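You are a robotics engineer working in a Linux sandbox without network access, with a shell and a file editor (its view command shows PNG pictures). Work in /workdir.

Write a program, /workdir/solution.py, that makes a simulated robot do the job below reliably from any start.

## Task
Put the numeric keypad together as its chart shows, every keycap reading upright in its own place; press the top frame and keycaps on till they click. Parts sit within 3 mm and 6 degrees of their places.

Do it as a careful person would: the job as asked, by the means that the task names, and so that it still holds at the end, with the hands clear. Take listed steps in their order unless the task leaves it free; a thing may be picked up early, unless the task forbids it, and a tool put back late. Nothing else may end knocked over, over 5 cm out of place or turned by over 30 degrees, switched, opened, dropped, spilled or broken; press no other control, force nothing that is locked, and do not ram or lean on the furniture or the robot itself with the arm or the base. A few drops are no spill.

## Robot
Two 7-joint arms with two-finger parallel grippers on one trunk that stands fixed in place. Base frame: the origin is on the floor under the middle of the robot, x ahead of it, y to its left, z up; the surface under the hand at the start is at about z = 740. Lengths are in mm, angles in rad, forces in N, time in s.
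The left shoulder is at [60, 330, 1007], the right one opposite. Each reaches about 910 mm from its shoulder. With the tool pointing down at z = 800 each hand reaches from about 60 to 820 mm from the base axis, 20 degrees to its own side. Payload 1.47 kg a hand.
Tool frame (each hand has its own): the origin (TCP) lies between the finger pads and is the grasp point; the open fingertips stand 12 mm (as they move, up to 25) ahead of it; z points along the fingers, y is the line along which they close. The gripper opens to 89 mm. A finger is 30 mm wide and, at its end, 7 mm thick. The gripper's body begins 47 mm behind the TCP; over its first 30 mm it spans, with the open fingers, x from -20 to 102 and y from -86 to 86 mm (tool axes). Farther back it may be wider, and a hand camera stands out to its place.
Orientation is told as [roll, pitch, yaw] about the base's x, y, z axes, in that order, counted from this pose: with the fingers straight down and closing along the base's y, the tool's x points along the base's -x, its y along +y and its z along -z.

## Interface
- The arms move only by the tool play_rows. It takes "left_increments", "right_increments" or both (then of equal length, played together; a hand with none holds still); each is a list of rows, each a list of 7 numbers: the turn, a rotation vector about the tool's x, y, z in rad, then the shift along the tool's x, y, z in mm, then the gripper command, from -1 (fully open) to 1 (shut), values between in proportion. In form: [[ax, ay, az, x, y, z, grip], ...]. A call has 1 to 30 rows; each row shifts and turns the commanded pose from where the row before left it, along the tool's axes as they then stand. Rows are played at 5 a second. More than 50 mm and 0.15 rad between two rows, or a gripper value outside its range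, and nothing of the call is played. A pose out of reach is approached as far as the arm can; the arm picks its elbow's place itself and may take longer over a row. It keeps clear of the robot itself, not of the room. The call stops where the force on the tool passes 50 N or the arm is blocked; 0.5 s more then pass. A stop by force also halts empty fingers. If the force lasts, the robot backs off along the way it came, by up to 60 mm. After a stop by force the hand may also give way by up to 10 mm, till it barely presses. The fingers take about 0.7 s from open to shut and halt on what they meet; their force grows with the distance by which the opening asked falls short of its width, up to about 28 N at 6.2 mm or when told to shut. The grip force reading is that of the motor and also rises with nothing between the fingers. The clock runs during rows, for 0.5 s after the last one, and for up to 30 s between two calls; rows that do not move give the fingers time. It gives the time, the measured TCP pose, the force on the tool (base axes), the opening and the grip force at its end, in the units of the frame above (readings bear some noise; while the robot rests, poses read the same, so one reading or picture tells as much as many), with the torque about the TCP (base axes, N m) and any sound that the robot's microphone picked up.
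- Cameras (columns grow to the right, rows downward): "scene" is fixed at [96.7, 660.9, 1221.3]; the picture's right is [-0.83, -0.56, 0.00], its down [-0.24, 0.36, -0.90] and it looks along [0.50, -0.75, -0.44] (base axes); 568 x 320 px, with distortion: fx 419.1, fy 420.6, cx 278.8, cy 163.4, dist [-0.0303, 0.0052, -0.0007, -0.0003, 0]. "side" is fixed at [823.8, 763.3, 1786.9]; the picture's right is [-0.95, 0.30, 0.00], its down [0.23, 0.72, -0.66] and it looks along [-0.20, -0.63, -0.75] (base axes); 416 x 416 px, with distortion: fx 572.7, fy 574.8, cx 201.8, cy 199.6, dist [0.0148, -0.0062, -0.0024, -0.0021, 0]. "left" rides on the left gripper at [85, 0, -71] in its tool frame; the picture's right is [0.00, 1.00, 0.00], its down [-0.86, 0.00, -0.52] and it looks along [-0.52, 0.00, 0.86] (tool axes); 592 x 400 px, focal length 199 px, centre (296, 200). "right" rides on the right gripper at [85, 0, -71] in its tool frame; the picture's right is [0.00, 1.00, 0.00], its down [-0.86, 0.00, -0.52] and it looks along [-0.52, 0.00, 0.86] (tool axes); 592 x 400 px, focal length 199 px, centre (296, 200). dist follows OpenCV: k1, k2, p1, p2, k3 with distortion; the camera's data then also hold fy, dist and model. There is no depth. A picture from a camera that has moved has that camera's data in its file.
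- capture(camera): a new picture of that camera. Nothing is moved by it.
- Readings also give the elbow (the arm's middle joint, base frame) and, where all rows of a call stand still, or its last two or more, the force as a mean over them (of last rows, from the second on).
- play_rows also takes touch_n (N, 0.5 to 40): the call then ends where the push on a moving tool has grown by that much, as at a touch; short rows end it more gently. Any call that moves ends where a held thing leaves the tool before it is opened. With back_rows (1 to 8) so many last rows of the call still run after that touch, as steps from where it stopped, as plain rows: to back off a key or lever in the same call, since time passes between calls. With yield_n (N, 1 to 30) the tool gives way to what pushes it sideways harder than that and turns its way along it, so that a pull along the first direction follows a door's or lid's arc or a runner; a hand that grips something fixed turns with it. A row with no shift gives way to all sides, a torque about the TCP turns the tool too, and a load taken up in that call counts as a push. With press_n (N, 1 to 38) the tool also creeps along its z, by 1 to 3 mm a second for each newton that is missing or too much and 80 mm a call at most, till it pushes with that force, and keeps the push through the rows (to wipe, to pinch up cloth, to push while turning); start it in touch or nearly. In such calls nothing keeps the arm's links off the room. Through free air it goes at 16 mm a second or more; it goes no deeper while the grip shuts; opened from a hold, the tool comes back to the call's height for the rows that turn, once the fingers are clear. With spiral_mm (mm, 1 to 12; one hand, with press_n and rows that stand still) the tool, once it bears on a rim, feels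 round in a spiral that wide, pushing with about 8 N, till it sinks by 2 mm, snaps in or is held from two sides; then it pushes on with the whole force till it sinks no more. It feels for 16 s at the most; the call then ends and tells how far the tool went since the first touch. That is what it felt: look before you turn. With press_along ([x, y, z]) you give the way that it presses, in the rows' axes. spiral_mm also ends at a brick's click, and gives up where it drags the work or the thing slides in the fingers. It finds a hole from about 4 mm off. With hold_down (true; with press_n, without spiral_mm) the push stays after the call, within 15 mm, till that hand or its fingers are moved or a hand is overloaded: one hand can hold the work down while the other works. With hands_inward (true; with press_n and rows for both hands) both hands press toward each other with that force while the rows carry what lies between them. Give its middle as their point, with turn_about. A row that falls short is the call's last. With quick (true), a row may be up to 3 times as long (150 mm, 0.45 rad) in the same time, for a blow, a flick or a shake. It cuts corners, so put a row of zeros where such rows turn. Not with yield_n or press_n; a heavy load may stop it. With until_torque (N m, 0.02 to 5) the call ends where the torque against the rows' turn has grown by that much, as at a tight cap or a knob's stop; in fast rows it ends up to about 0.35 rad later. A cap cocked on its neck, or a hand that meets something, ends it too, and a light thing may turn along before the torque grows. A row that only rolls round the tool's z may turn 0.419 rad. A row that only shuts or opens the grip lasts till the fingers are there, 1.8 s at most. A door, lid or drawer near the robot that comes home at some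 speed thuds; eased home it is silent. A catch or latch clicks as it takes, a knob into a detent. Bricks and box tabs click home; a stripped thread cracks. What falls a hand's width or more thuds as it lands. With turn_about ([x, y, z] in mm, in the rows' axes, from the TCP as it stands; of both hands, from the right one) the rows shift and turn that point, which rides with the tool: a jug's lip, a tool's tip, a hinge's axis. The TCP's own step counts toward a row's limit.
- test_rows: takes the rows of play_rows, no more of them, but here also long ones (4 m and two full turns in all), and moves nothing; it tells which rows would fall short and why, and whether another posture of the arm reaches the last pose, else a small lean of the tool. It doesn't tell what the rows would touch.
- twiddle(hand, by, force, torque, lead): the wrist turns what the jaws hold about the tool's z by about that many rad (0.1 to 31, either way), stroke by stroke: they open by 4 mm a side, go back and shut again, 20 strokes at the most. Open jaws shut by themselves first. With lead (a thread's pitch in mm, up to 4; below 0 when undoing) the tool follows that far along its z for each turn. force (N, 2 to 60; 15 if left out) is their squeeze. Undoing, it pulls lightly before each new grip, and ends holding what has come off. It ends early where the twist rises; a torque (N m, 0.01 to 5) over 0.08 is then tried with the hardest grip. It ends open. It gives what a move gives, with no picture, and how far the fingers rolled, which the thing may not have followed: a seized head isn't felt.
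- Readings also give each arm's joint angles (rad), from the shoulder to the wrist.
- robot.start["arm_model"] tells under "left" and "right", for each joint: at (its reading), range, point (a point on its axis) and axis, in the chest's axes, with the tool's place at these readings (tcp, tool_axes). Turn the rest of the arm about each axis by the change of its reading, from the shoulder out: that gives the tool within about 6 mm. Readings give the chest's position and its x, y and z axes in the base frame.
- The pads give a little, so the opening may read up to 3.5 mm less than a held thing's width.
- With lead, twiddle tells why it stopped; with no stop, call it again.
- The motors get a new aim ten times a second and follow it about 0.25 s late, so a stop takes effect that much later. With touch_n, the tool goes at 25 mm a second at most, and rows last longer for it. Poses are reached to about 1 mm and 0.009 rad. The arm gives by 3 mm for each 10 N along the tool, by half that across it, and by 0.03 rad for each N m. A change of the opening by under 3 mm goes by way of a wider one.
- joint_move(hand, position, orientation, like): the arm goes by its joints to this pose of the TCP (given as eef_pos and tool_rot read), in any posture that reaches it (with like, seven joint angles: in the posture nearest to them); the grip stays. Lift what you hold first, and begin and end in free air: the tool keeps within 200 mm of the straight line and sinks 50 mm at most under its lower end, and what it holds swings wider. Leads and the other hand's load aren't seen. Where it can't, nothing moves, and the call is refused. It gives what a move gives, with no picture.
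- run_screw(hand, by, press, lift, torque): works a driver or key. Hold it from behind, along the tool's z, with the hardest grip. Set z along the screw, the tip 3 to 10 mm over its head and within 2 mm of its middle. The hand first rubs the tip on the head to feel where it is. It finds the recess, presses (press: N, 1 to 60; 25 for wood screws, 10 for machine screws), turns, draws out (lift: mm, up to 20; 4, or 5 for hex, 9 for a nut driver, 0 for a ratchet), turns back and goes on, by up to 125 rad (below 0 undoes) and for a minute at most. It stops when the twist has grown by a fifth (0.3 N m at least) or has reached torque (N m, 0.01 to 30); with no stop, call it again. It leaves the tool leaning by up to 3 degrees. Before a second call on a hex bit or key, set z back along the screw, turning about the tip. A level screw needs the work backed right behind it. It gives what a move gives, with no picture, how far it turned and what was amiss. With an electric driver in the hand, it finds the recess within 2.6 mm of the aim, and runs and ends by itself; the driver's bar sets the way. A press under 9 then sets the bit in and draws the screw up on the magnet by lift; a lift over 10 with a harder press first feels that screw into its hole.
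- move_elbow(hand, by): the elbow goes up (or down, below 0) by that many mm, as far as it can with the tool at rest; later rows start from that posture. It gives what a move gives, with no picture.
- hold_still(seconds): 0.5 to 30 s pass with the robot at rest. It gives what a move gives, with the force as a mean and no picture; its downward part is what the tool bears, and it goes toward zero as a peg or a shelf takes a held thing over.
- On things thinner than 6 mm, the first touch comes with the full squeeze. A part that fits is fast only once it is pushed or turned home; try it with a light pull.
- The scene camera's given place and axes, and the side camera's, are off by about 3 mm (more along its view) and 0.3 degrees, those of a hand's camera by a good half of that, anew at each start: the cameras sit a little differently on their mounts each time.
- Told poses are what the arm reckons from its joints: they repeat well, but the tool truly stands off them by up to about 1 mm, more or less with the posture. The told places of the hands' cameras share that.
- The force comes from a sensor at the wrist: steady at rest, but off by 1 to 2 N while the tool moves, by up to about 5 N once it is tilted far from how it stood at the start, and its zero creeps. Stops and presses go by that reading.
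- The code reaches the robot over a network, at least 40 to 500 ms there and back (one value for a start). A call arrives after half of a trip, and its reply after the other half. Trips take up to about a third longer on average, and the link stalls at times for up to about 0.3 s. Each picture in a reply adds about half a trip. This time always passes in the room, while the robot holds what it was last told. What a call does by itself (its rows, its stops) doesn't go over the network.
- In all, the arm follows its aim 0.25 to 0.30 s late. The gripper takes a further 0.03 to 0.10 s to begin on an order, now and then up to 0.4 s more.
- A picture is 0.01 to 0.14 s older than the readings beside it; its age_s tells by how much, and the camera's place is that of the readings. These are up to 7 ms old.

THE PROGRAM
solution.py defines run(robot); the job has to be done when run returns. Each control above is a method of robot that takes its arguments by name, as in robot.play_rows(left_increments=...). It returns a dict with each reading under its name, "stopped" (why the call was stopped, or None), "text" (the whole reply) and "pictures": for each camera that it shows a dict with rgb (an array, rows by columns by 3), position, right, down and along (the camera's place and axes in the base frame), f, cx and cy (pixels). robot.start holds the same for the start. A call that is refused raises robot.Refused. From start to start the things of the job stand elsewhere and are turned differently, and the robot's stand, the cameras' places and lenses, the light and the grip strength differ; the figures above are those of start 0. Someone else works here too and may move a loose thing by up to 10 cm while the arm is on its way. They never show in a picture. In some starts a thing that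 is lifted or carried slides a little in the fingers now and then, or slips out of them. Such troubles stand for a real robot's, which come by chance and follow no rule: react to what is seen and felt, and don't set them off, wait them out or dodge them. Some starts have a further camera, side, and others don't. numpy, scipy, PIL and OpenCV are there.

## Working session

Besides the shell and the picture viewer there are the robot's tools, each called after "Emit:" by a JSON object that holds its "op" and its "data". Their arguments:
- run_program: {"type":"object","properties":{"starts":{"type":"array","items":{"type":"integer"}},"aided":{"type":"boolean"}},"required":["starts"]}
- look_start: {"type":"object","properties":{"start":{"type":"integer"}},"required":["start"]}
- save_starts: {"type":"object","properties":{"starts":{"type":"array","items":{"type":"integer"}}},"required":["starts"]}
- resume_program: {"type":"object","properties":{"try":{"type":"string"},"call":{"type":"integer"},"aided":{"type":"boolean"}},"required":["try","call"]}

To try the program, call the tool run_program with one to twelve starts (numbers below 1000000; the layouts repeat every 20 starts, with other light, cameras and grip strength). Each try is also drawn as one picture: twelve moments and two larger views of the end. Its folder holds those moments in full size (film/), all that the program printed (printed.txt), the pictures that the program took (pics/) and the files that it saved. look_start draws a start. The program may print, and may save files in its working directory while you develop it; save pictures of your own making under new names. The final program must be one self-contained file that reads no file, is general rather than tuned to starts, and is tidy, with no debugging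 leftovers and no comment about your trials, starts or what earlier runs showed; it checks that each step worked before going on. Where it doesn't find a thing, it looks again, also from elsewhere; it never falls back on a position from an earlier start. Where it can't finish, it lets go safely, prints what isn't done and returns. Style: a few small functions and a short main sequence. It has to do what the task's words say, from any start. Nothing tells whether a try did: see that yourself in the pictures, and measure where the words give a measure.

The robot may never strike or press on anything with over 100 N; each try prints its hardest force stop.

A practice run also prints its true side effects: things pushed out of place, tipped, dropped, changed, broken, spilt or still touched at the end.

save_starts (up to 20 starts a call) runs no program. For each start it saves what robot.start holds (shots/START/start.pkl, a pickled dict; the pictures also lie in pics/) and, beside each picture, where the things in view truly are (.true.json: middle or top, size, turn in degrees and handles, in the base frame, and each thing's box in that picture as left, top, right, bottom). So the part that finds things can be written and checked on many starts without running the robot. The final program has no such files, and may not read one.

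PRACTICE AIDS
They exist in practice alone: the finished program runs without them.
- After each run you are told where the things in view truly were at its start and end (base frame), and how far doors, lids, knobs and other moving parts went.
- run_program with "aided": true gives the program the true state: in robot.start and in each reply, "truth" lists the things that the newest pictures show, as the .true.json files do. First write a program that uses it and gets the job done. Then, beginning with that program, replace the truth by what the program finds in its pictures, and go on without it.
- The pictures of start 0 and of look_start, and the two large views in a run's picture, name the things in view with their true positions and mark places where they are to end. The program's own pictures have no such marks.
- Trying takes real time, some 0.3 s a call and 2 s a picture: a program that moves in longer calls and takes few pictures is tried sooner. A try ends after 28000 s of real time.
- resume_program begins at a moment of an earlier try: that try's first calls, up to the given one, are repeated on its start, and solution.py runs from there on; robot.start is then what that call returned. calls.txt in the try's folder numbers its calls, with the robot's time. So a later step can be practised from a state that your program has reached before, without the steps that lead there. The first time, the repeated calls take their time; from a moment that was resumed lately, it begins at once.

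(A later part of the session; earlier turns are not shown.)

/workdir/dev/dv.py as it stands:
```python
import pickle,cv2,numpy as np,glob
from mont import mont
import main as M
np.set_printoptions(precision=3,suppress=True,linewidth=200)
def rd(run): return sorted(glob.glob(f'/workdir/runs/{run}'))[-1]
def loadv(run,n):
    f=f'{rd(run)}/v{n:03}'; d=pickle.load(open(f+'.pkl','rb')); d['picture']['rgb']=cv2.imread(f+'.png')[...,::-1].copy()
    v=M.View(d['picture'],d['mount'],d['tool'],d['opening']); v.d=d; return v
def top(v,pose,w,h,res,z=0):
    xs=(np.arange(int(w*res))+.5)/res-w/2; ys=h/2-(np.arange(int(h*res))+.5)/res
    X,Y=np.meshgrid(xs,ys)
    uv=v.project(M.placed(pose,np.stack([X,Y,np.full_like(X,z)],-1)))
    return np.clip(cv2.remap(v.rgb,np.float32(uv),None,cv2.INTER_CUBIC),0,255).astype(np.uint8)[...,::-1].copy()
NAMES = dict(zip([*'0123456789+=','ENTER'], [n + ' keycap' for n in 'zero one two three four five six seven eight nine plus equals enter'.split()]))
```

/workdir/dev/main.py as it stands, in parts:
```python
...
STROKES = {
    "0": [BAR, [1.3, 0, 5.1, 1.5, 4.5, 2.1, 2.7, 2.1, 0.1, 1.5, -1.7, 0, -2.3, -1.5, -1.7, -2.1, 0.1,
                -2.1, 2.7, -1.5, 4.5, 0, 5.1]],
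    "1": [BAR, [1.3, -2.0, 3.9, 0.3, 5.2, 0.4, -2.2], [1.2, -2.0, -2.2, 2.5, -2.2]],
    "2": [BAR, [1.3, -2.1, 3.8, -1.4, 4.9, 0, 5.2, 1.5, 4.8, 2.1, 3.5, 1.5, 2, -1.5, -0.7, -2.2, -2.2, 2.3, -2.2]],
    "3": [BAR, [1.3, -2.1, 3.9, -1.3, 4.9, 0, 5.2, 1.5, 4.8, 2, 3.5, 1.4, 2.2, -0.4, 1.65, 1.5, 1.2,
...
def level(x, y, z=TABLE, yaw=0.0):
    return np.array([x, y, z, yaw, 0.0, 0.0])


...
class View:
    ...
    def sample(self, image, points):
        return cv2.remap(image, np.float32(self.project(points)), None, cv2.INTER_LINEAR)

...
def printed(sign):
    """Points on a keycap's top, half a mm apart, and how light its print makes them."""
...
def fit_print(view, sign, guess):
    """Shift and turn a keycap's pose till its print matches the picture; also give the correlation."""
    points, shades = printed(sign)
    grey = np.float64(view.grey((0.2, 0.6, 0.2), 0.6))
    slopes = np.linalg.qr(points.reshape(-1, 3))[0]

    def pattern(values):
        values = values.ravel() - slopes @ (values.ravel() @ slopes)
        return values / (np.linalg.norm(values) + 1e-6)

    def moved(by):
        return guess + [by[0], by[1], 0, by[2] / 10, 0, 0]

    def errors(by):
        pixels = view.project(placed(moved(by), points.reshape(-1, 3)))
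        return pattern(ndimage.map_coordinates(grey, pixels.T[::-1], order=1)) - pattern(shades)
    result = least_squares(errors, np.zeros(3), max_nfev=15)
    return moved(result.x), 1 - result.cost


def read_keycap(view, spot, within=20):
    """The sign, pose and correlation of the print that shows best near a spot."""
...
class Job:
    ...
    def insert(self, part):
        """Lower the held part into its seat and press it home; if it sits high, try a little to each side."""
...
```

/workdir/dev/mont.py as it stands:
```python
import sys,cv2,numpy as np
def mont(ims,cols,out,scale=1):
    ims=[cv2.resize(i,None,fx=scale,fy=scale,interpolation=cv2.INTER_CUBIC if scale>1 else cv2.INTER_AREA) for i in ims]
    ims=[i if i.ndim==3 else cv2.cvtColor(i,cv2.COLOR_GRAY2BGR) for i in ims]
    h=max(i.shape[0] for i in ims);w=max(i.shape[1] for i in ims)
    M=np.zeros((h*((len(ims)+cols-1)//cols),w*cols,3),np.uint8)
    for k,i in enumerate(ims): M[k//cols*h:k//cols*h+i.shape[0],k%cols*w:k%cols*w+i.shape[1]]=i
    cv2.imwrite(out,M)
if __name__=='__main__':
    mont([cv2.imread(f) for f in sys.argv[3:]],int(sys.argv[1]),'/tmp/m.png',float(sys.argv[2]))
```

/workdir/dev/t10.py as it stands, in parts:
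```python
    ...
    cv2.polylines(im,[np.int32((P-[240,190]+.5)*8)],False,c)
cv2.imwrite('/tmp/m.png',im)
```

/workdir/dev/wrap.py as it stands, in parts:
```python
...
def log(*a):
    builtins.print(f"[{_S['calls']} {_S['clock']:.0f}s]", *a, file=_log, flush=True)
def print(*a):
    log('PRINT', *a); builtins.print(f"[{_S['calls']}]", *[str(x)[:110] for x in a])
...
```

```bash
cd /workdir/dev; cat > t13.py <<'E'
from dv import *
import re
for f in sorted(glob.glob('/workdir/runs/0[12][0-9]_*/log.txt')):
    run=f.split('/')[-2]
    if run<'016': continue
    for l in open(f):
        m=re.search(r'read (\d+) .*-> ENTER \(([-\d.]+),([-\d.]+),([-\d.]+)\|([-\d.]+).*?\) (0\.\d+)',l)
        if m and .75<float(m[6])<.925:
            v=loadv(run,int(m[1])); p=M.level(*map(float,m.groups()[1:4]),np.radians(float(m[5])))
            top_=p[:3]+[0,0,12]; ray=(v.origin-top_)/(v.origin-top_)[2]
            print(run,m[1],v.d['side'],(v.origin-top_).round(),[round(M.fit_print(v,'ENTER',p+np.r_[ray*dz,0,0,0])[1],2) for dz in (-8,-4,-2,0,2,4,8)])
E
python3 t13.py | sed 's/np.float64//g'
```

```text
017_start5 163 left [  2. -14. 133.] [(0.73), (0.85), (0.88), (0.88), (0.85), (0.8), (0.66)]
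019_start8 103 left [  5. -12. 134.] [(0.64), (0.8), (0.87), (0.92), (0.95), (0.96), (0.9)]
022_start5 121 left [  2. -14. 133.] [(0.73), (0.85), (0.88), (0.88), (0.85), (0.79), (0.65)]
024_start109 66 right [ 29.  62. 161.] [(0.82), (0.89), (0.9), (0.91), (0.9), (0.88), (0.82)]
024_start109 78 right [-14.  96. 162.] [(0.7), (0.76), (0.78), (0.79), (0.79), (0.78), (0.73)]
024_start109 92 right [ 27.  63. 160.] [(0.81), (0.88), (0.9), (0.91), (0.9), (0.89), (0.82)]
024_start117 100 right [ 78.   7. 157.] [(0.75), (0.82), (0.83), (0.84), (0.84), (0.82), (0.76)]
024_start117 124 right [ 65.  -4. 156.] [(0.8), (0.87), (0.89), (0.9), (0.89), (0.87), (0.8)]
```

```bash
cd /workdir/dev; cat > /tmp/t.py <<'E'
import sys; sys.path.insert(0,'/workdir/dev')
from dv import *
ims=[]
for run,n,p in (('022_start5',121,(653,140.5,740,-174.6)),('024_start117',100,(581.1,-63.9,761,-64.8)),('024_start109',78,(703.2,-191.7,761,7.5))):
    v=loadv(run,n); p=M.level(*p[:3],np.radians(p[3])); im=top(v,p,64,24,6,12)
    g=[np.uint8(np.clip(im[...,::-1]@np.array(m),0,255))[...,None].repeat(3,2) for m in ((.2,.6,.2),)]
    ims.append(np.hstack([im]+g))
    og=v.grey
    for mix in ((.2,.6,.2),(0,.5,.5),(.3,.6,.1),(1,0,0)):
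        for blur in (.3,.6):
            v.grey=lambda m,b:og(mix,blur); print(round(M.fit_print(v,'ENTER',p)[1],3),end=' ')
    print()
t=M.printed('ENTER')[1].T[::-1]; t=cv2.resize(np.uint8(t*255),None,fx=3,fy=3)
pad=np.zeros((100,ims[0].shape[1],3),np.uint8); pad[:t.shape[0],59:59+t.shape[1]]=t[...,None]
cv2.imwrite('/tmp/m.png',np.vstack(ims+[pad]))
E
python3 /tmp/t.py
```

```text
0.851 0.876 0.876 0.9 0.835 0.86 0.647 0.65 
0.885 0.839 0.87 0.824 0.892 0.848 0.911 0.879 
0.846 0.785 0.831 0.771 0.853 0.793 0.876 0.827 
```

View /tmp/m.png

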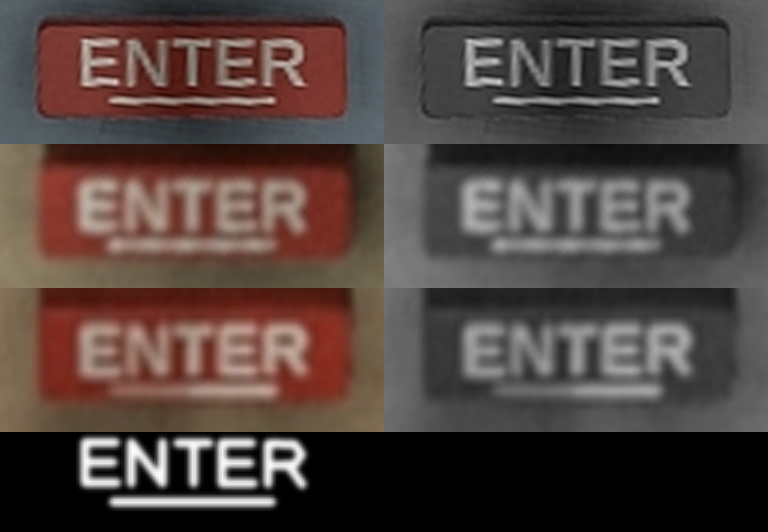

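```bash
cd /workdir/dev; cat > t14.py <<'E'
from dv import *
import re,random
from multiprocessing import Pool
M.STROKES={'ENTER':M.STROKES['ENTER']}
J=[]
for f in sorted(glob.glob('/workdir/runs/02[24]_*/log.txt')):
    run=f.split('/')[-2]
    for l in open(f):
        m=re.search(r'read (\d+) \[ *([-\d.]+) +([-\d.]+) +([-\d.]+) *\] -> (\S+) ',l)
        if m and m[5]!='ENTER' and float(m[4])<750: J.append((run,int(m[1]),np.array([float(x) for x in m.groups()[1:4]])))
random.seed(1); J=random.sample(J,400)
def f(j): cv2.setNumThreads(1); return M.read_keycap(loadv(*j[:2]),j[2])[2],j[:2]
r=sorted(Pool().map(f,J)); print(np.percentile([x[0] for x in r],[50,90,99]),r[-4:])
E
OMP_NUM_THREADS=1 python3 t14.py
```

```text
[0.323 0.369 0.417] [(np.float64(0.4184970317813751), ('024_start114', 191)), (np.float64(0.418551731088758), ('024_start114', 264)), (np.float64(0.4211931989733858), ('024_start114', 304)), (np.float64(0.42392237350799955), ('024_start114', 305))]
```

```bash
cd /workdir/dev; wc -l main.py; sed -n 1,520p main.py
```

```text
1040 main.py
"""Assemble the numeric keypad: the switch board, then the top frame, then the keycaps.

The hand cameras map the table and measure each part, and the right hand fits it. A part that
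this hand cannot take straight to its place is first set down on a free spot by the nearer hand.
A pose is [x, y, z, yaw, pitch, roll]. A part's pose is that of the middle of its foot, with its
y axis pointing from the FRONT end to the ridge end.
"""
from collections import namedtuple
from contextlib import suppress
from copy import deepcopy
from functools import cache
from itertools import product

import cv2
import numpy as np
from scipy import ndimage
from scipy.optimize import least_squares
from scipy.spatial.transform import Rotation

TABLE = 740.0
CARRY = 40.0        # height of a carried part's foot over the table
PATIENCE = 12       # so many rounds without progress end the job
LEGIBLE = 0.84      # the least correlation at which a print counts as read
CHART_SLOPE = 0.55  # the chart leans back by so many mm for each mm of height
DOWN = np.diag([-1.0, 1.0, -1.0])
UP = np.array([0.0, 0.0, 1.0, 0.0, 0.0, 0.0])
QUARTER = np.array([0.0, 0.0, 0.0, np.pi / 2, 0.0, 0.0])
ORIGIN = np.zeros(6)
NOTHING = np.zeros((0, 3))
SHOULDER = {"left": np.array([60.0, 330.0, 1007.0]), "right": np.array([60.0, -330.0, 1007.0])}

# ---------------------------------------------------------------- the parts

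CHART = ["789", "456", "123", "0+=", ["ENTER"]]
SLOTS = {sign: (26.0 * column - 13.0 * (len(row) - 1), 44.0 - 26.0 * line)
         for line, row in enumerate(CHART) for column, sign in enumerate(row)}

# The print on each keycap, as strokes: thickness, then x, y, x, y, ... in mm.
BAR = [1.1, -3.0, -4.85, 3.0, -4.85]
STROKES = {
    "0": [BAR, [1.3, 0, 5.1, 1.5, 4.5, 2.1, 2.7, 2.1, 0.1, 1.5, -1.7, 0, -2.3, -1.5, -1.7, -2.1, 0.1,
                -2.1, 2.7, -1.5, 4.5, 0, 5.1]],
    "1": [BAR, [1.3, -2.0, 3.9, 0.3, 5.2, 0.4, -2.2], [1.2, -2.0, -2.2, 2.5, -2.2]],
    "2": [BAR, [1.3, -2.1, 3.8, -1.4, 4.9, 0, 5.2, 1.5, 4.8, 2.1, 3.5, 1.5, 2, -1.5, -0.7, -2.2, -2.2, 2.3, -2.2]],
    "3": [BAR, [1.3, -2.1, 3.9, -1.3, 4.9, 0, 5.2, 1.5, 4.8, 2, 3.5, 1.4, 2.2, -0.4, 1.65, 1.5, 1.2,
                2.2, -0.3, 1.6, -1.8, 0, -2.2, -1.5, -1.9, -2.2, -0.9]],
    "4": [BAR, [1.3, 1.5, -2.2, 1.5, 5.2, 1.0, 5.2, -2.5, -0.4, 2.7, -0.4]],
    "5": [BAR, [1.3, 1.9, 5.1, -1.8, 5.1, -2.1, 1.9, 0, 2.2, 1.5, 1.8, 2.2, 0.1, 1.5, -1.8, 0, -2.2,
                -1.5, -1.9, -2.3, -1]],
    "6": [BAR, [1.3, 2, 4.2, 1.2, 5, 0, 5.2, -1.5, 4.3, -2.1, 2, -2, -0.4, -1.3, -1.8, 0, -2.2,
                1.5, -1.8, 2.2, 0, 1.5, 1.7, 0, 2.1, -2, 1]],
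    "7": [BAR, [1.3, -2.2, 5.2, 2.3, 5.2, 0.4, 2, -0.5, -0.3, -0.7, -2.2]],
    "8": [BAR, [1.3, 0, 1.65, 1.5, 2.2, 2, 3.5, 1.4, 4.8, 0, 5.2, -1.4, 4.8, -2, 3.5, -1.5, 2.2, 1.6, 1.1,
                2.2, -0.4, 1.5, -1.9, 0, -2.3, -1.5, -1.9, -2.2, -0.4, -1.6, 1.1, 0, 1.65]],
    "9": [BAR, [1.3, -2, -1.3, -1.2, -2.1, 0, -2.3, 1.5, -1.4, 2.1, 0.9, 2, 3.3, 1.3, 4.7, 0, 5.1,
                -1.5, 4.7, -2.2, 2.9, -1.5, 1.2, 0, 0.8, 2, 1.9]],
    "+": [[1.2, -3.1, -5.2, 3.1, -5.2], [1.9, -3.1, 1.8, 3.1, 1.8], [1.9, 0, -1.3, 0, 4.9]],
    "=": [[1.2, -3.1, -4.9, 3.1, -4.9], [2.0, -3.4, 0.4, 3.4, 0.4], [2.0, -3.4, 4.9, 3.4, 4.9]],
    "ENTER": [[1.5, -13.2, -4.9, 13.2, -4.9], [1.6, -10.2, -1.8, -10.2, 5, -5, -1.8, -5, 5],
              [1.6, -12.8, 5, -17.9, 5, -17.9, 1.7, -13.2, 1.7, -17.9, 1.7, -17.9, -1.7, -12.6, -1.7],
              [1.6, 9.9, 4.9, 4.9, 4.9, 4.9, 1.6, 9.6, 1.6, 4.9, 1.6, 4.9, -1.8, 10.2, -1.8],
              [1.6, -2.5, 4.9, 2.8, 4.9, 0.2, 4.9, 0.2, -1.8],
              [1.6, 12.6, -1.9, 12.6, 4.8, 17, 4.7, 18.2, 3, 17, 1.3, 13, 1.2, 16, 1.2, 18.3, -2]],
}

# quarters: quarter turns of the hand from the part's yaw; width: what then lies between the jaws
# shift, deeper: how far beside and under the holding point the fingers take it; lean: the hand's pitch
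Grip = namedtuple("Grip", "quarters width shift deeper lean", defaults=[0, 0, 0])

# faces: level rectangles (x, y, z, width, length, lighter than their surroundings), outermost first
# mix: the weights of red, green and blue that show their edges
# tints: how much warmer and greener than the table the outermost face and the other ones are
# grips: the grips that leave room to fit it; hold: where the fingertips go
# seat: the part's place in the case; clicks: whether it has to be pressed home
Part = namedtuple("Part", "name size faces mix tints grips hold seat clicks",
                  defaults=[None] * 5 + [(0, 0, 0), False])
RIM = Part("case rim", (104, 164, 18), ((0, 0, 18, 104, 164, True), (0, 0, 18, 98.2, 158.4, False)), (1, 0, -0.8))
CASE = RIM._replace(name="case", tints=((0.4, 0), (0.25, 0)),
                    faces=RIM.faces + tuple((0, y, 12.2, 76, 3.9, True) for y in (31, 5, -21, -47)))
BOARD = Part("switch board", (92, 144, 13),
             ((0, 0, 2, 91.9, 143.9, False), *((x, y + 4, 13, 5.6, 5.6, True) for x, y in SLOTS.values())),
             (1, 0, -0.2), ((0.05, 0.3), (0.25, 0)), (Grip(1, 66), Grip(3, 66)), (0, 9, 3.3), (0, -4, 12))
FILLED_CASE = RIM._replace(name="case with the board", tints=((0.4, 0), (0.1, 0.3)),
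                           faces=RIM.faces + tuple((x, y, 25, 5.6, 5.6, True) for x, y in SLOTS.values()))
WINDOWS = {sign: (x, y, 8.3, 55.5 if sign == "ENTER" else 19, 19, False) for sign, (x, y) in SLOTS.items()}
RIDGE = (0, 71, 20, 55.6, 13.6, False)
FRAME = Part("top frame", (104, 164, 20), ((0, 0, 8.3, 104, 164, True), *WINDOWS.values()), (1, 0, -0.2),
             ((0.48, 0), (0.15, 0)), (Grip(0, 14), Grip(2, 14)), (0, 71, 10.5), (0, 0, 15), True)
KEYCAPS = {sign: Part(sign, (length, 18, 12), hold=(0, 0, 6.2), seat=(x, y - 0.3, 21), clicks=True,
                      grips=(Grip(1, length - 1), Grip(3, length - 1))
                      + (() if sign in CHART[0] else (Grip(0, 17), Grip(2, 17))))  # the ridge is in a finger's way
           for sign, (x, y) in SLOTS.items() for length in [54 if sign == "ENTER" else 18]}


class Setback(Exception):
    """A step did not work; the caller looks again and repeats it."""


# ---------------------------------------------------------------- geometry

def wrap(angle):
    return (angle + np.pi) % (2 * np.pi) - np.pi


def level(x, y, z=TABLE, yaw=0.0):
    return np.array([x, y, z, yaw, 0.0, 0.0])


def rotation(pose):
    return Rotation.from_euler("ZYX", pose[3:])


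def placed(pose, points):
    """Points given in a pose's own axes, in the base frame."""
    return np.asarray(points, float) @ rotation(pose).as_matrix().T + pose[:3]


def carried(pose, start, end):
    """Where `pose` ends up if it rides along with a thing that goes from `start` to `end`."""
    turn = rotation(end) * rotation(start).inv()
    return np.r_[end[:3] + turn.apply(pose[:3] - start[:3]), (turn * rotation(pose)).as_euler("ZYX")]


def lattice(xs, ys, z):
    return np.stack(np.meshgrid(xs, ys, [z], indexing="ij"), -1)[:, :, 0]


def corners(size):
    return np.array(list(product((-0.5, 0.5), (-0.5, 0.5), (0, 1)))) * size


def finger_length(opening):
    """How far the fingertips stand ahead of the TCP."""
    return np.interp(opening, [18, 30, 45, 66, 76, 89], [24.9, 24.6, 23.5, 19.7, 16.9, 12.1])


def grasp_pose(part, pose, grip):
    """The tool pose that brings the lowest bit of the fingertips to the part's holding point."""
    tips = level(*part.hold, grip.quarters * np.pi / 2)
    tips = np.r_[placed(tips, [grip.shift, 0, -grip.deeper]), tips[3], grip.lean, 0]
    tool = np.r_[placed(tips, [-14 * np.sign(grip.lean), 0, finger_length(grip.width)]), tips[3:]]
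    return carried(tool, ORIGIN, pose)


def rough_grips(part, leans=(0.3, 0.45, 0.6, 0.75, 0.9)):
    """All grips that will do for moving a part about; a keycap turns square in the jaws by itself."""
    if part.faces:
        return [grip._replace(lean=lean) for grip, lean in product(part.grips, (0, *leans))]
    stances = [(0, 0, 0), (-10, 0, 0), (10, 0, 0)] + [(9 - 8 * lean, 3.5, lean) for lean in leans]
    return [Grip(quarters, abs(np.sin(angle)) * part.size[0] + abs(np.cos(angle)) * part.size[1], *stance)
            for quarters, stance in product(np.arange(0, 4, 0.25), stances) for angle in [quarters * np.pi / 2]]


def crowding(tool, opening, obstacles):
    """How many of the points the open fingers would come down on, or have between them."""
    tips = level(*placed(tool, [0, 0, -finger_length(opening)]), tool[3])
    own = (obstacles - tips[:3]) @ rotation(tips).as_matrix()
    return (abs(own[:, :2]) < [16, opening / 2 + 8]).all(1).sum()


def oblong(points):
    """The pose, width and length of the box round some points; its x axis points to their broader side."""
    middle, size, angle = cv2.minAreaRect(np.float32(points[:, :2]))
    pose = level(*middle, TABLE, np.radians(angle + 90 * (size[0] > size[1])))
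    x, y, _ = ((points - points.mean(0)) @ rotation(pose).as_matrix()).T
    pose[3] += np.pi * (x @ y ** 2 < 0)
    return pose, *sorted(size)


# ---------------------------------------------------------------- seeing

def camera_axes(picture):
    return np.array([picture[axis] for axis in ("right", "down", "along")])


class View:
    """A picture from a hand camera, with what hides the table in it masked out."""

    def __init__(self, picture, mount, tool, opening):
        self.picture, self.tool, self.rgb = picture, tool, np.float32(picture["rgb"])
        self.remount(mount)
        self.clear = np.ones(self.rgb.shape[:2], np.float32)
        self.clear[335:] = 0
        for side, (low, high, thick) in product((-1, 1), [(-finger_length(opening), 32, 12), (18, 50, 70)]):
            across = side * (opening / 2 + np.array([0, thick]))
            self.hide(placed(tool, list(product((-17, 17), across, (low, high)))))
        logs = np.log(cv2.GaussianBlur(self.rgb, (0, 0), 1.0) + 8)
        tints = logs @ np.float32([[1, -0.5], [0, 1], [-1, -0.5]])
        seen = tints[self.clear > 0]
        bluest = seen[seen[:, 0] < np.percentile(seen[:, 0], 10) + 0.05]
        self.tints = tints - np.median(bluest, axis=0)

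    def remount(self, mount):
        """Correct the told camera place by a shift and a turn in the camera's own axes."""
        told = camera_axes(self.picture)
        self.axes = Rotation.from_rotvec(mount[3:]).as_matrix() @ told
        self.origin = self.picture["position"] + mount[:3] @ told

    def project(self, points):
        ahead = (points - self.origin) @ self.axes.T
        middle = np.array([self.picture["cx"], self.picture["cy"]]) - 0.5
        return ahead[..., :2] / np.maximum(ahead[..., 2:], 5) * self.picture["f"] + middle

    def hide(self, points):
        hull = cv2.convexHull(np.int32(self.project(points)))
        cv2.fillConvexPoly(self.clear, hull, 0)
        cv2.polylines(self.clear, [hull], True, 0, 5)

    def sample(self, image, points):
        return cv2.remap(image, np.float32(self.project(points)), None, cv2.INTER_LINEAR)

    def grey(self, mix, blur):
        return cv2.GaussianBlur(self.rgb @ np.float32(mix), (0, 0), blur)

    def things_near(self, spot, height):
        """A 1 mm grid round a spot, and where on it something other than the table shows."""
        grid = lattice(np.arange(-50, 51), np.arange(-50, 51), height) + spot[:3]
        return grid, (self.sample(self.tints, grid).max(2) > 0.14) & (self.sample(self.clear, grid) > 0.99)


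@cache
def edge_points(faces):
    """Points along the edges of the faces, and their normals, which point to the darker side."""
    rows = []
    for (x, y, z, *size, light), axis, side in product(faces, (0, 1), (-1, 1)):
        half = size[1 - axis] / 2 - np.clip(size[1 - axis] / 6, 1.8, 6)
        out, along = np.eye(3)[axis] * side, np.eye(3)[1 - axis]
        rows += [[np.array([x, y, z]) + out * size[axis] / 2 + along * step, out if light else -out]
                 for step in np.linspace(-half, half, int(half / 2) + 2)]
    return np.moveaxis(rows, 1, 0)


def fit_edges(view, part, guess, slack, reaches=(5, 3, 2, 2)):
    """Move a pose till the part's edges lie on the picture's; also give the share that then do."""
    points, normals = edge_points(part.faces)
    grey, pose = view.grey(part.mix, 0.7), guess
    for reach in reaches:
        at = view.project(placed(pose, points))
        along = view.project(placed(pose, points + 0.1 * np.cross(normals, UP[:3]))) - at
        across = along[:, ::-1] * [1, -1] / (np.linalg.norm(along, axis=1, keepdims=True) + 1e-9)
        steps = np.arange(-reach - 0.6, reach + 0.61, 0.2)
        lines = np.float32(at[:, None] + across[:, None] * steps[:, None])
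        shades = cv2.remap(grey, lines, None, cv2.INTER_CUBIC)
        drops = shades[:, :-6] - shades[:, 6:]
        seen = cv2.remap(view.clear, lines, None, cv2.INTER_NEAREST).all(1)
        found, edge = seen & (drops.max(1) > 2.5), at + across * steps[drops.argmax(1) + 3, None]

        def misses(trial):
            return ((view.project(placed(trial, points)) - edge) * across).sum(1)

        def errors(trial):
            miss = misses(trial)[found] * 5 / reach
            return np.r_[np.sign(miss) * np.sqrt(np.log1p(miss ** 2)), (trial - guess) / slack]
        pose = least_squares(errors, pose, x_scale=slack, max_nfev=10).x
    hits = found & (abs(misses(pose)) < 1)
    return pose, min(hits[way].sum() / max(seen[way].sum(), 8) for way in (normals[:, 0] != 0, normals[:, 1] != 0))


def locate_part(view, part, guesses):
    """Search round some rough poses of the case, board or frame, and fit the best ones."""
    points, normals = edge_points(part.faces)
    grey, starts = view.grey(part.mix, 1.2), []
    shifts = lattice(np.arange(-14, 15, 2), np.arange(-14, 15, 2), 0).reshape(-1, 1, 3)
    for guess in guesses:
        trials = []
        for turn in np.arange(-0.12, 0.13, 0.03):
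            pose = guess + [0, 0, 0, turn, 0, 0]
            light, dark = (placed(pose, points + side * normals) + shifts for side in (-1.2, 1.2))
            seen = view.sample(view.clear, light) * view.sample(view.clear, dark)
            votes = (np.tanh((view.sample(grey, light) - view.sample(grey, dark)) / 10) * seen).sum(1)
            trials.append((pose + np.r_[shifts[votes.argmax(), 0], 0, 0, 0], votes.max()))
        starts.append(best(trials))
    starts.sort(key=lambda start: -start[-1])
    return best([fit_edges(view, part, pose, (5, 5, 5, 0.1, 0.1, 0.1), (7, 5, 3, 2, 2)) for pose, _ in starts[:5]])


def either_way(pose):
    return [pose, pose + 2 * QUARTER]


def propped(pose):
    """The ways in which a board or frame may lie at a place if it has fallen on something."""
    slopes = [(0, 0)] + [(tilt * np.cos(way), tilt * np.sin(way))
                         for tilt, way in product((0.13, 0.27), np.arange(8) * np.pi / 4)]
    return [np.r_[pose[:2], TABLE + height, turned[3], slope]
            for turned, height, slope in product(either_way(pose), (10, 21), slopes)]


def best(scored):
    return max(scored, key=lambda entry: entry[-1])


@cache
def printed(sign):
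    """Points on a keycap's top, half a mm apart, and how light its print makes them."""
    half = 22 if sign == "ENTER" else 6
    points = lattice(np.arange(-half, half + 0.1, 0.5), np.arange(-6.5, 6.6, 0.5), 12)
    canvas = np.zeros((200, 600), np.float32)
    for thickness, *path in STROKES[sign]:
        line = np.rint(np.reshape(path, (-1, 2)) * 10 + [300, 100]).astype(np.int32)
        cv2.polylines(canvas, [line], False, -1 if sign.isdigit() else 1, round(thickness * 9))
    canvas = cv2.GaussianBlur(canvas, (0, 0), 4)
    return points, cv2.remap(canvas, np.float32(points[..., :2] * 10 + [300, 100]), None, cv2.INTER_LINEAR)


def fit_print(view, sign, guess):
    """Shift and turn a keycap's pose till its print matches the picture; also give the correlation."""
    points, shades = printed(sign)
    grey = np.float64(view.grey((0.2, 0.6, 0.2), 0.6))
    slopes = np.linalg.qr(points.reshape(-1, 3))[0]

    def pattern(values):
        values = values.ravel() - slopes @ (values.ravel() @ slopes)
        return values / (np.linalg.norm(values) + 1e-6)

    def moved(by):
        return guess + [by[0], by[1], 0, by[2] / 10, 0, 0]

    def errors(by):
        pixels = view.project(placed(moved(by), points.reshape(-1, 3)))
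        return pattern(ndimage.map_coordinates(grey, pixels.T[::-1], order=1)) - pattern(shades)
    result = least_squares(errors, np.zeros(3), max_nfev=15)
    return moved(result.x), 1 - result.cost


def read_keycap(view, spot, within=20):
    """The sign, pose and correlation of the print that shows best near a spot."""
    area = lattice(*(np.arange(-half - within, half + within + 0.1, 0.5) for half in (22, 6.5)), 12)
    grey, trials = view.grey((0.2, 0.6, 0.2), 0.6), []
    grain = np.float32(np.indices(area.shape[:2]).sum(0) % 2)  # an even patch would match any print
    for yaw in np.radians(np.arange(0, 360, 6)):
        pose = level(*spot[:3], yaw)
        patch = view.sample(grey, placed(pose, area)) + 2 * grain
        for sign in STROKES:
            match = cv2.matchTemplate(patch if sign == "ENTER" else patch[32:-32], printed(sign)[1], cv2.TM_CCOEFF_NORMED)
            _, score, _, (column, row) = cv2.minMaxLoc(match)
            trials.append((sign, level(*placed(pose, [row / 2 - within, column / 2 - within, 0]), yaw), score))
    trials.sort(key=lambda trial: -trial[-1])
    return best([(sign, *fit_print(view, sign, pose)) for sign, pose, _ in trials[:12]])


def patches(grid, mask, least):
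    """The points of each connected patch in a mask that is at least so many cells across."""
    labels, count = ndimage.label(ndimage.grey_opening(mask, least, mode="constant"))
    return [grid[labels == label] for label in range(1, count + 1)]


def changes(before, after):
    """The patches in which the keypad differs between two sights, each a view and the case's pose."""
    grid = lattice(np.arange(-52, 53), np.arange(-82, 83), 31)
    shades, clear = [], []
    for view, case in (before, after):
        shades.append(np.log(view.sample(cv2.GaussianBlur(view.rgb, (0, 0), 1.0), placed(case, grid)) + 20))
        clear.append(view.sample(view.clear, placed(case, grid)) > 0.99)
    change = shades[1] - shades[0]
    changed = (abs(change - np.median(change, (0, 1))).max(2) > 0.17) & clear[0] & clear[1]
    return patches(placed(after[1], grid), ndimage.grey_closing(ndimage.grey_opening(changed, 2), 5), 8)


def solve_mount(views, poses, height):
    """How the camera sits on the hand, from a part as seen from several sides, and the misfit in mm."""
    box = corners(CASE.size)
    sights = [(placed(pose, box) - view.origin) @ view.axes.T for view, pose in zip(views, poses)]

    def errors(unknown):
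        case = placed(level(*unknown[6:8], TABLE + height, unknown[8]), box)
        for view in views:
            view.remount(unknown[:6])
        gaps = [sight @ view.axes + view.origin - case for view, sight in zip(views, sights)]
        return np.r_[unknown[:6] / [5, 5, 8, 0.006, 0.006, 0.006], np.ravel(gaps)]
    result = least_squares(errors, np.r_[np.zeros(6), poses[0][[0, 1, 3]]], x_scale="jac")
    return result.x[:6], level(*result.x[6:8], TABLE, result.x[8]), result.fun[6:].std()


class TableMap:
    """The table from above in cells of 2 mm: what lies on it, and where the chart and walls stand."""
    CELLS = lattice(np.arange(200, 940, 2.0), np.arange(-860, 440, 2.0), TABLE)

    def __init__(self, views):
        self.views, layers = views, []
        for view in views:
            rays = self.CELLS - view.origin
            seen = (view.sample(view.clear, self.CELLS) > 0.99) & (np.linalg.norm(rays, axis=2) < -2 * rays[..., 2])
            layers.append(np.where(seen[..., None], view.sample(view.tints, self.CELLS), 9))
        tints = np.min(layers, axis=0)
        self.busy, self.seen = tints.max(2) > 0.1, tints[..., 0] < 9
        self.tints = np.float32(np.where(self.seen[..., None], tints, 0))
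        self.tall = ndimage.grey_opening(np.pad(self.busy, 100, "edge"), 100)[100:-100, 100:-100]
        self.gap = 2 * (ndimage.distance_transform_edt(~self.tall) - ndimage.distance_transform_edt(self.tall))

    def distances(self, point):
        return np.linalg.norm(self.CELLS[..., :2] - point[:2], axis=2)

    def clearance(self, points):
        """How far the nearest of these points is from the chart and the walls."""
        cells = (points - self.CELLS[0, 0]) / 2
        cells[:, 0] -= CHART_SLOPE * cells[:, 2]
        return ndimage.map_coordinates(self.gap, cells.T[:2], order=1, mode="nearest").min()

    def colour_match(self, part, yaw):
        """For each cell, how well the colours round it agree with the part at this yaw."""
        own = placed(level(0, 0, 0, -yaw), lattice(np.arange(-104, 105, 2), np.arange(-104, 105, 2), 0))[..., :2]
        template = np.zeros(own.shape, np.float32)
        for index, (x, y, _, width, length, _) in enumerate(part.faces):
            template[(abs(own - [x, y]) < [width / 2, length / 2]).all(2)] = part.tints[index > 0]
        inside = np.float32((abs(own) < np.array(part.size[:2]) / 2 + 10).all(2))
        power = cv2.filter2D((self.tints ** 2).sum(2) + np.float32(self.tall) / 20, -1, inside) + 10
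        match = sum(cv2.filter2D(self.tints[..., i], -1, template[..., i]) for i in (0, 1))
        return match / np.sqrt(power * (template ** 2).sum())

    def rough_pose(self, part, height=0):
        """Of the three places whose colours suit the part best, the pose where its edges show best."""
        yaws, fits = np.radians(np.arange(0, 360, 8)), []
        match = np.array([self.colour_match(part, yaw) for yaw in yaws])
        for _ in range(3):
            turn, *cell = np.unravel_index(match.argmax(), match.shape)
            spot = self.CELLS[tuple(cell)]
            match[:, self.distances(spot) < 100] = 0
            nearest = sorted(self.views, key=lambda view: np.linalg.norm(view.origin - spot))[:2]
            fits += [locate_part(view, part, either_way(level(*spot, yaws[turn]) + height * UP)) for view in nearest]
        pose, _ = best(fits)
        return level(*pose[:2], TABLE + height, pose[3])

    def small_things(self):
        """The middles of all patches of about a keycap's size."""
        things = self.busy & self.seen
        small = patches(self.CELLS, things & ~ndimage.grey_opening(things, 17), 5)
        return [patch.mean(0) for patch in small if len(patch) < 500 and self.clearance(patch.mean(0)[None]) > 6]

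    def claim_spot(self, radius, near, sides):
        """A roomy spot within easy reach of the given arms; it then counts as taken."""
        merit = np.minimum(2 * ndimage.distance_transform_edt(~self.busy), radius + 90) - self.distances(near) / 20
        for side in sides:
            merit[abs(self.distances(SHOULDER[side]) - 510) > 140] = -np.inf
        merit[(self.CELLS[..., 0] < 300 + radius) | (self.gap < 140)] = -np.inf
        spot = self.CELLS.reshape(-1, 3)[merit.argmax()]
        self.busy |= self.distances(spot) < radius
        return spot


# ---------------------------------------------------------------- moving

class Arm:
    """One arm. `aim` is its commanded pose, with the yaw counted on along the wrist's range.

    `part` is what it has taken, `held` that part's pose in the hand and `load` its corners there.
    """

    def __init__(self, robot, side):
        self.robot, self.side, self.reply = robot, side, robot.start
        self.mount, self.camera_offsets = np.zeros(6), []
        self.grip, self.sounds = -1.0, ""
        self.part, self.held, self.load = None, None, []
        self.outward = 1 if side == "left" else -1
        self.aim = level(*self.read("eef_pos"))
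        self.aim[3] = self.bearing(self.aim) + np.pi + self.outward * self.read("joint angles")[6]
        self.aim = self.pose()

    def read(self, name):
        return np.array(self.reply[f"{self.side}_{name}"])

    def pose(self):
        roll, pitch, yaw = self.read("tool_rot")
        return np.r_[self.read("eef_pos"), self.aim[3] + wrap(yaw - self.aim[3]), pitch, roll]

    def bearing(self, pose):
        x, y, _ = pose[:3] - SHOULDER[self.side]
        return np.arctan2(y, x)

    def wound(self, pose):
        """The same pose, with its yaw in the one turn that the wrist has."""
        return np.r_[pose[:3], self.bearing(pose) + (pose[3] - self.bearing(pose)) % (2 * np.pi), pose[4:]]

    def outline(self, opening):
        """The outermost points of the fingers, knuckles, camera, body and load, in the axes of a tool pose."""
        half = opening / 2
        return [*product((-15, 15), (-half - 7, half + 7), [-20]), *product((-20, 20), (-half - 42, half + 42), [45]),
                *product([-103], (-22, 22), [50]), *product((-30, 30), (-50, 50), [75]), (64, 0, 90), *self.load]

    def strain(self, pose, table, opening=30):
        """0 for an easy pose, more near the limits of the arm or the room, infinite beyond them."""
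        x, y, z = rotation(pose).inv().apply(SHOULDER[self.side] - pose[:3])
        stretch = np.hypot(np.hypot(x, y) - 76, z - 247)
        margins = [(645 - stretch) / 15, (stretch - 170) / 50, (table.clearance(placed(pose, self.outline(opening))) - 3) / 22,
                   (abs(wrap(pose[3] - self.bearing(pose))) - 0.17) / 0.4]
        return np.inf if min(margins) < 0 else 10 * sum(max(0, 1 - margin) for margin in margins)

    def play(self, rows, **options):
        self.reply = self.robot.play_rows(**{f"{self.side}_increments": rows}, **options)
        self.sounds += self.reply.get("heard") or ""
        return self.reply["stopped"]

    def stay(self, rows=1, **options):
        self.play([[0, 0, 0, 0, 0, 0, self.grip]] * rows, **options)

    def move(self, goal, step=40.0, **options):
        """Go straight to a pose; give the reason if the hand did not get there."""
        change = goal - self.aim
        count = int(max(np.linalg.norm(change[:3]) / step, np.linalg.norm(change[3:]) / 0.14)) + 1
        path, rows = np.linspace(self.aim, goal, count + 1), []
        for here, there in zip(path, path[1:]):
            back = rotation(here).inv()
            turn, shift = (back * rotation(there)).as_rotvec(), back.apply((there - here)[:3])
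            rows.append(np.r_[DOWN @ turn, DOWN @ shift, self.grip].tolist())
        for first in range(0, count, 15):
            if step > 20:
                self.tuck_elbow()
            self.aim = path[min(first + 15, count)]
            stopped = self.play(rows[first:first + 15], **options)
            if stopped or (abs(self.pose() - self.aim) > [12, 12, 12, 0.06, 0.06, 0.06]).any():
                self.aim = self.pose()
                return stopped or "the hand fell short of its aim"
        return None

    def tuck_elbow(self):
        """Raise the elbow if it has drifted to one side, where a wall or the other arm may be."""
        x, y, _ = self.read("elbow") - SHOULDER[self.side]
        if abs(y * np.cos(self.bearing(self.aim)) - x * np.sin(self.bearing(self.aim))) > 70:
            self.reply = self.robot.move_elbow(hand=self.side, by=150)
```

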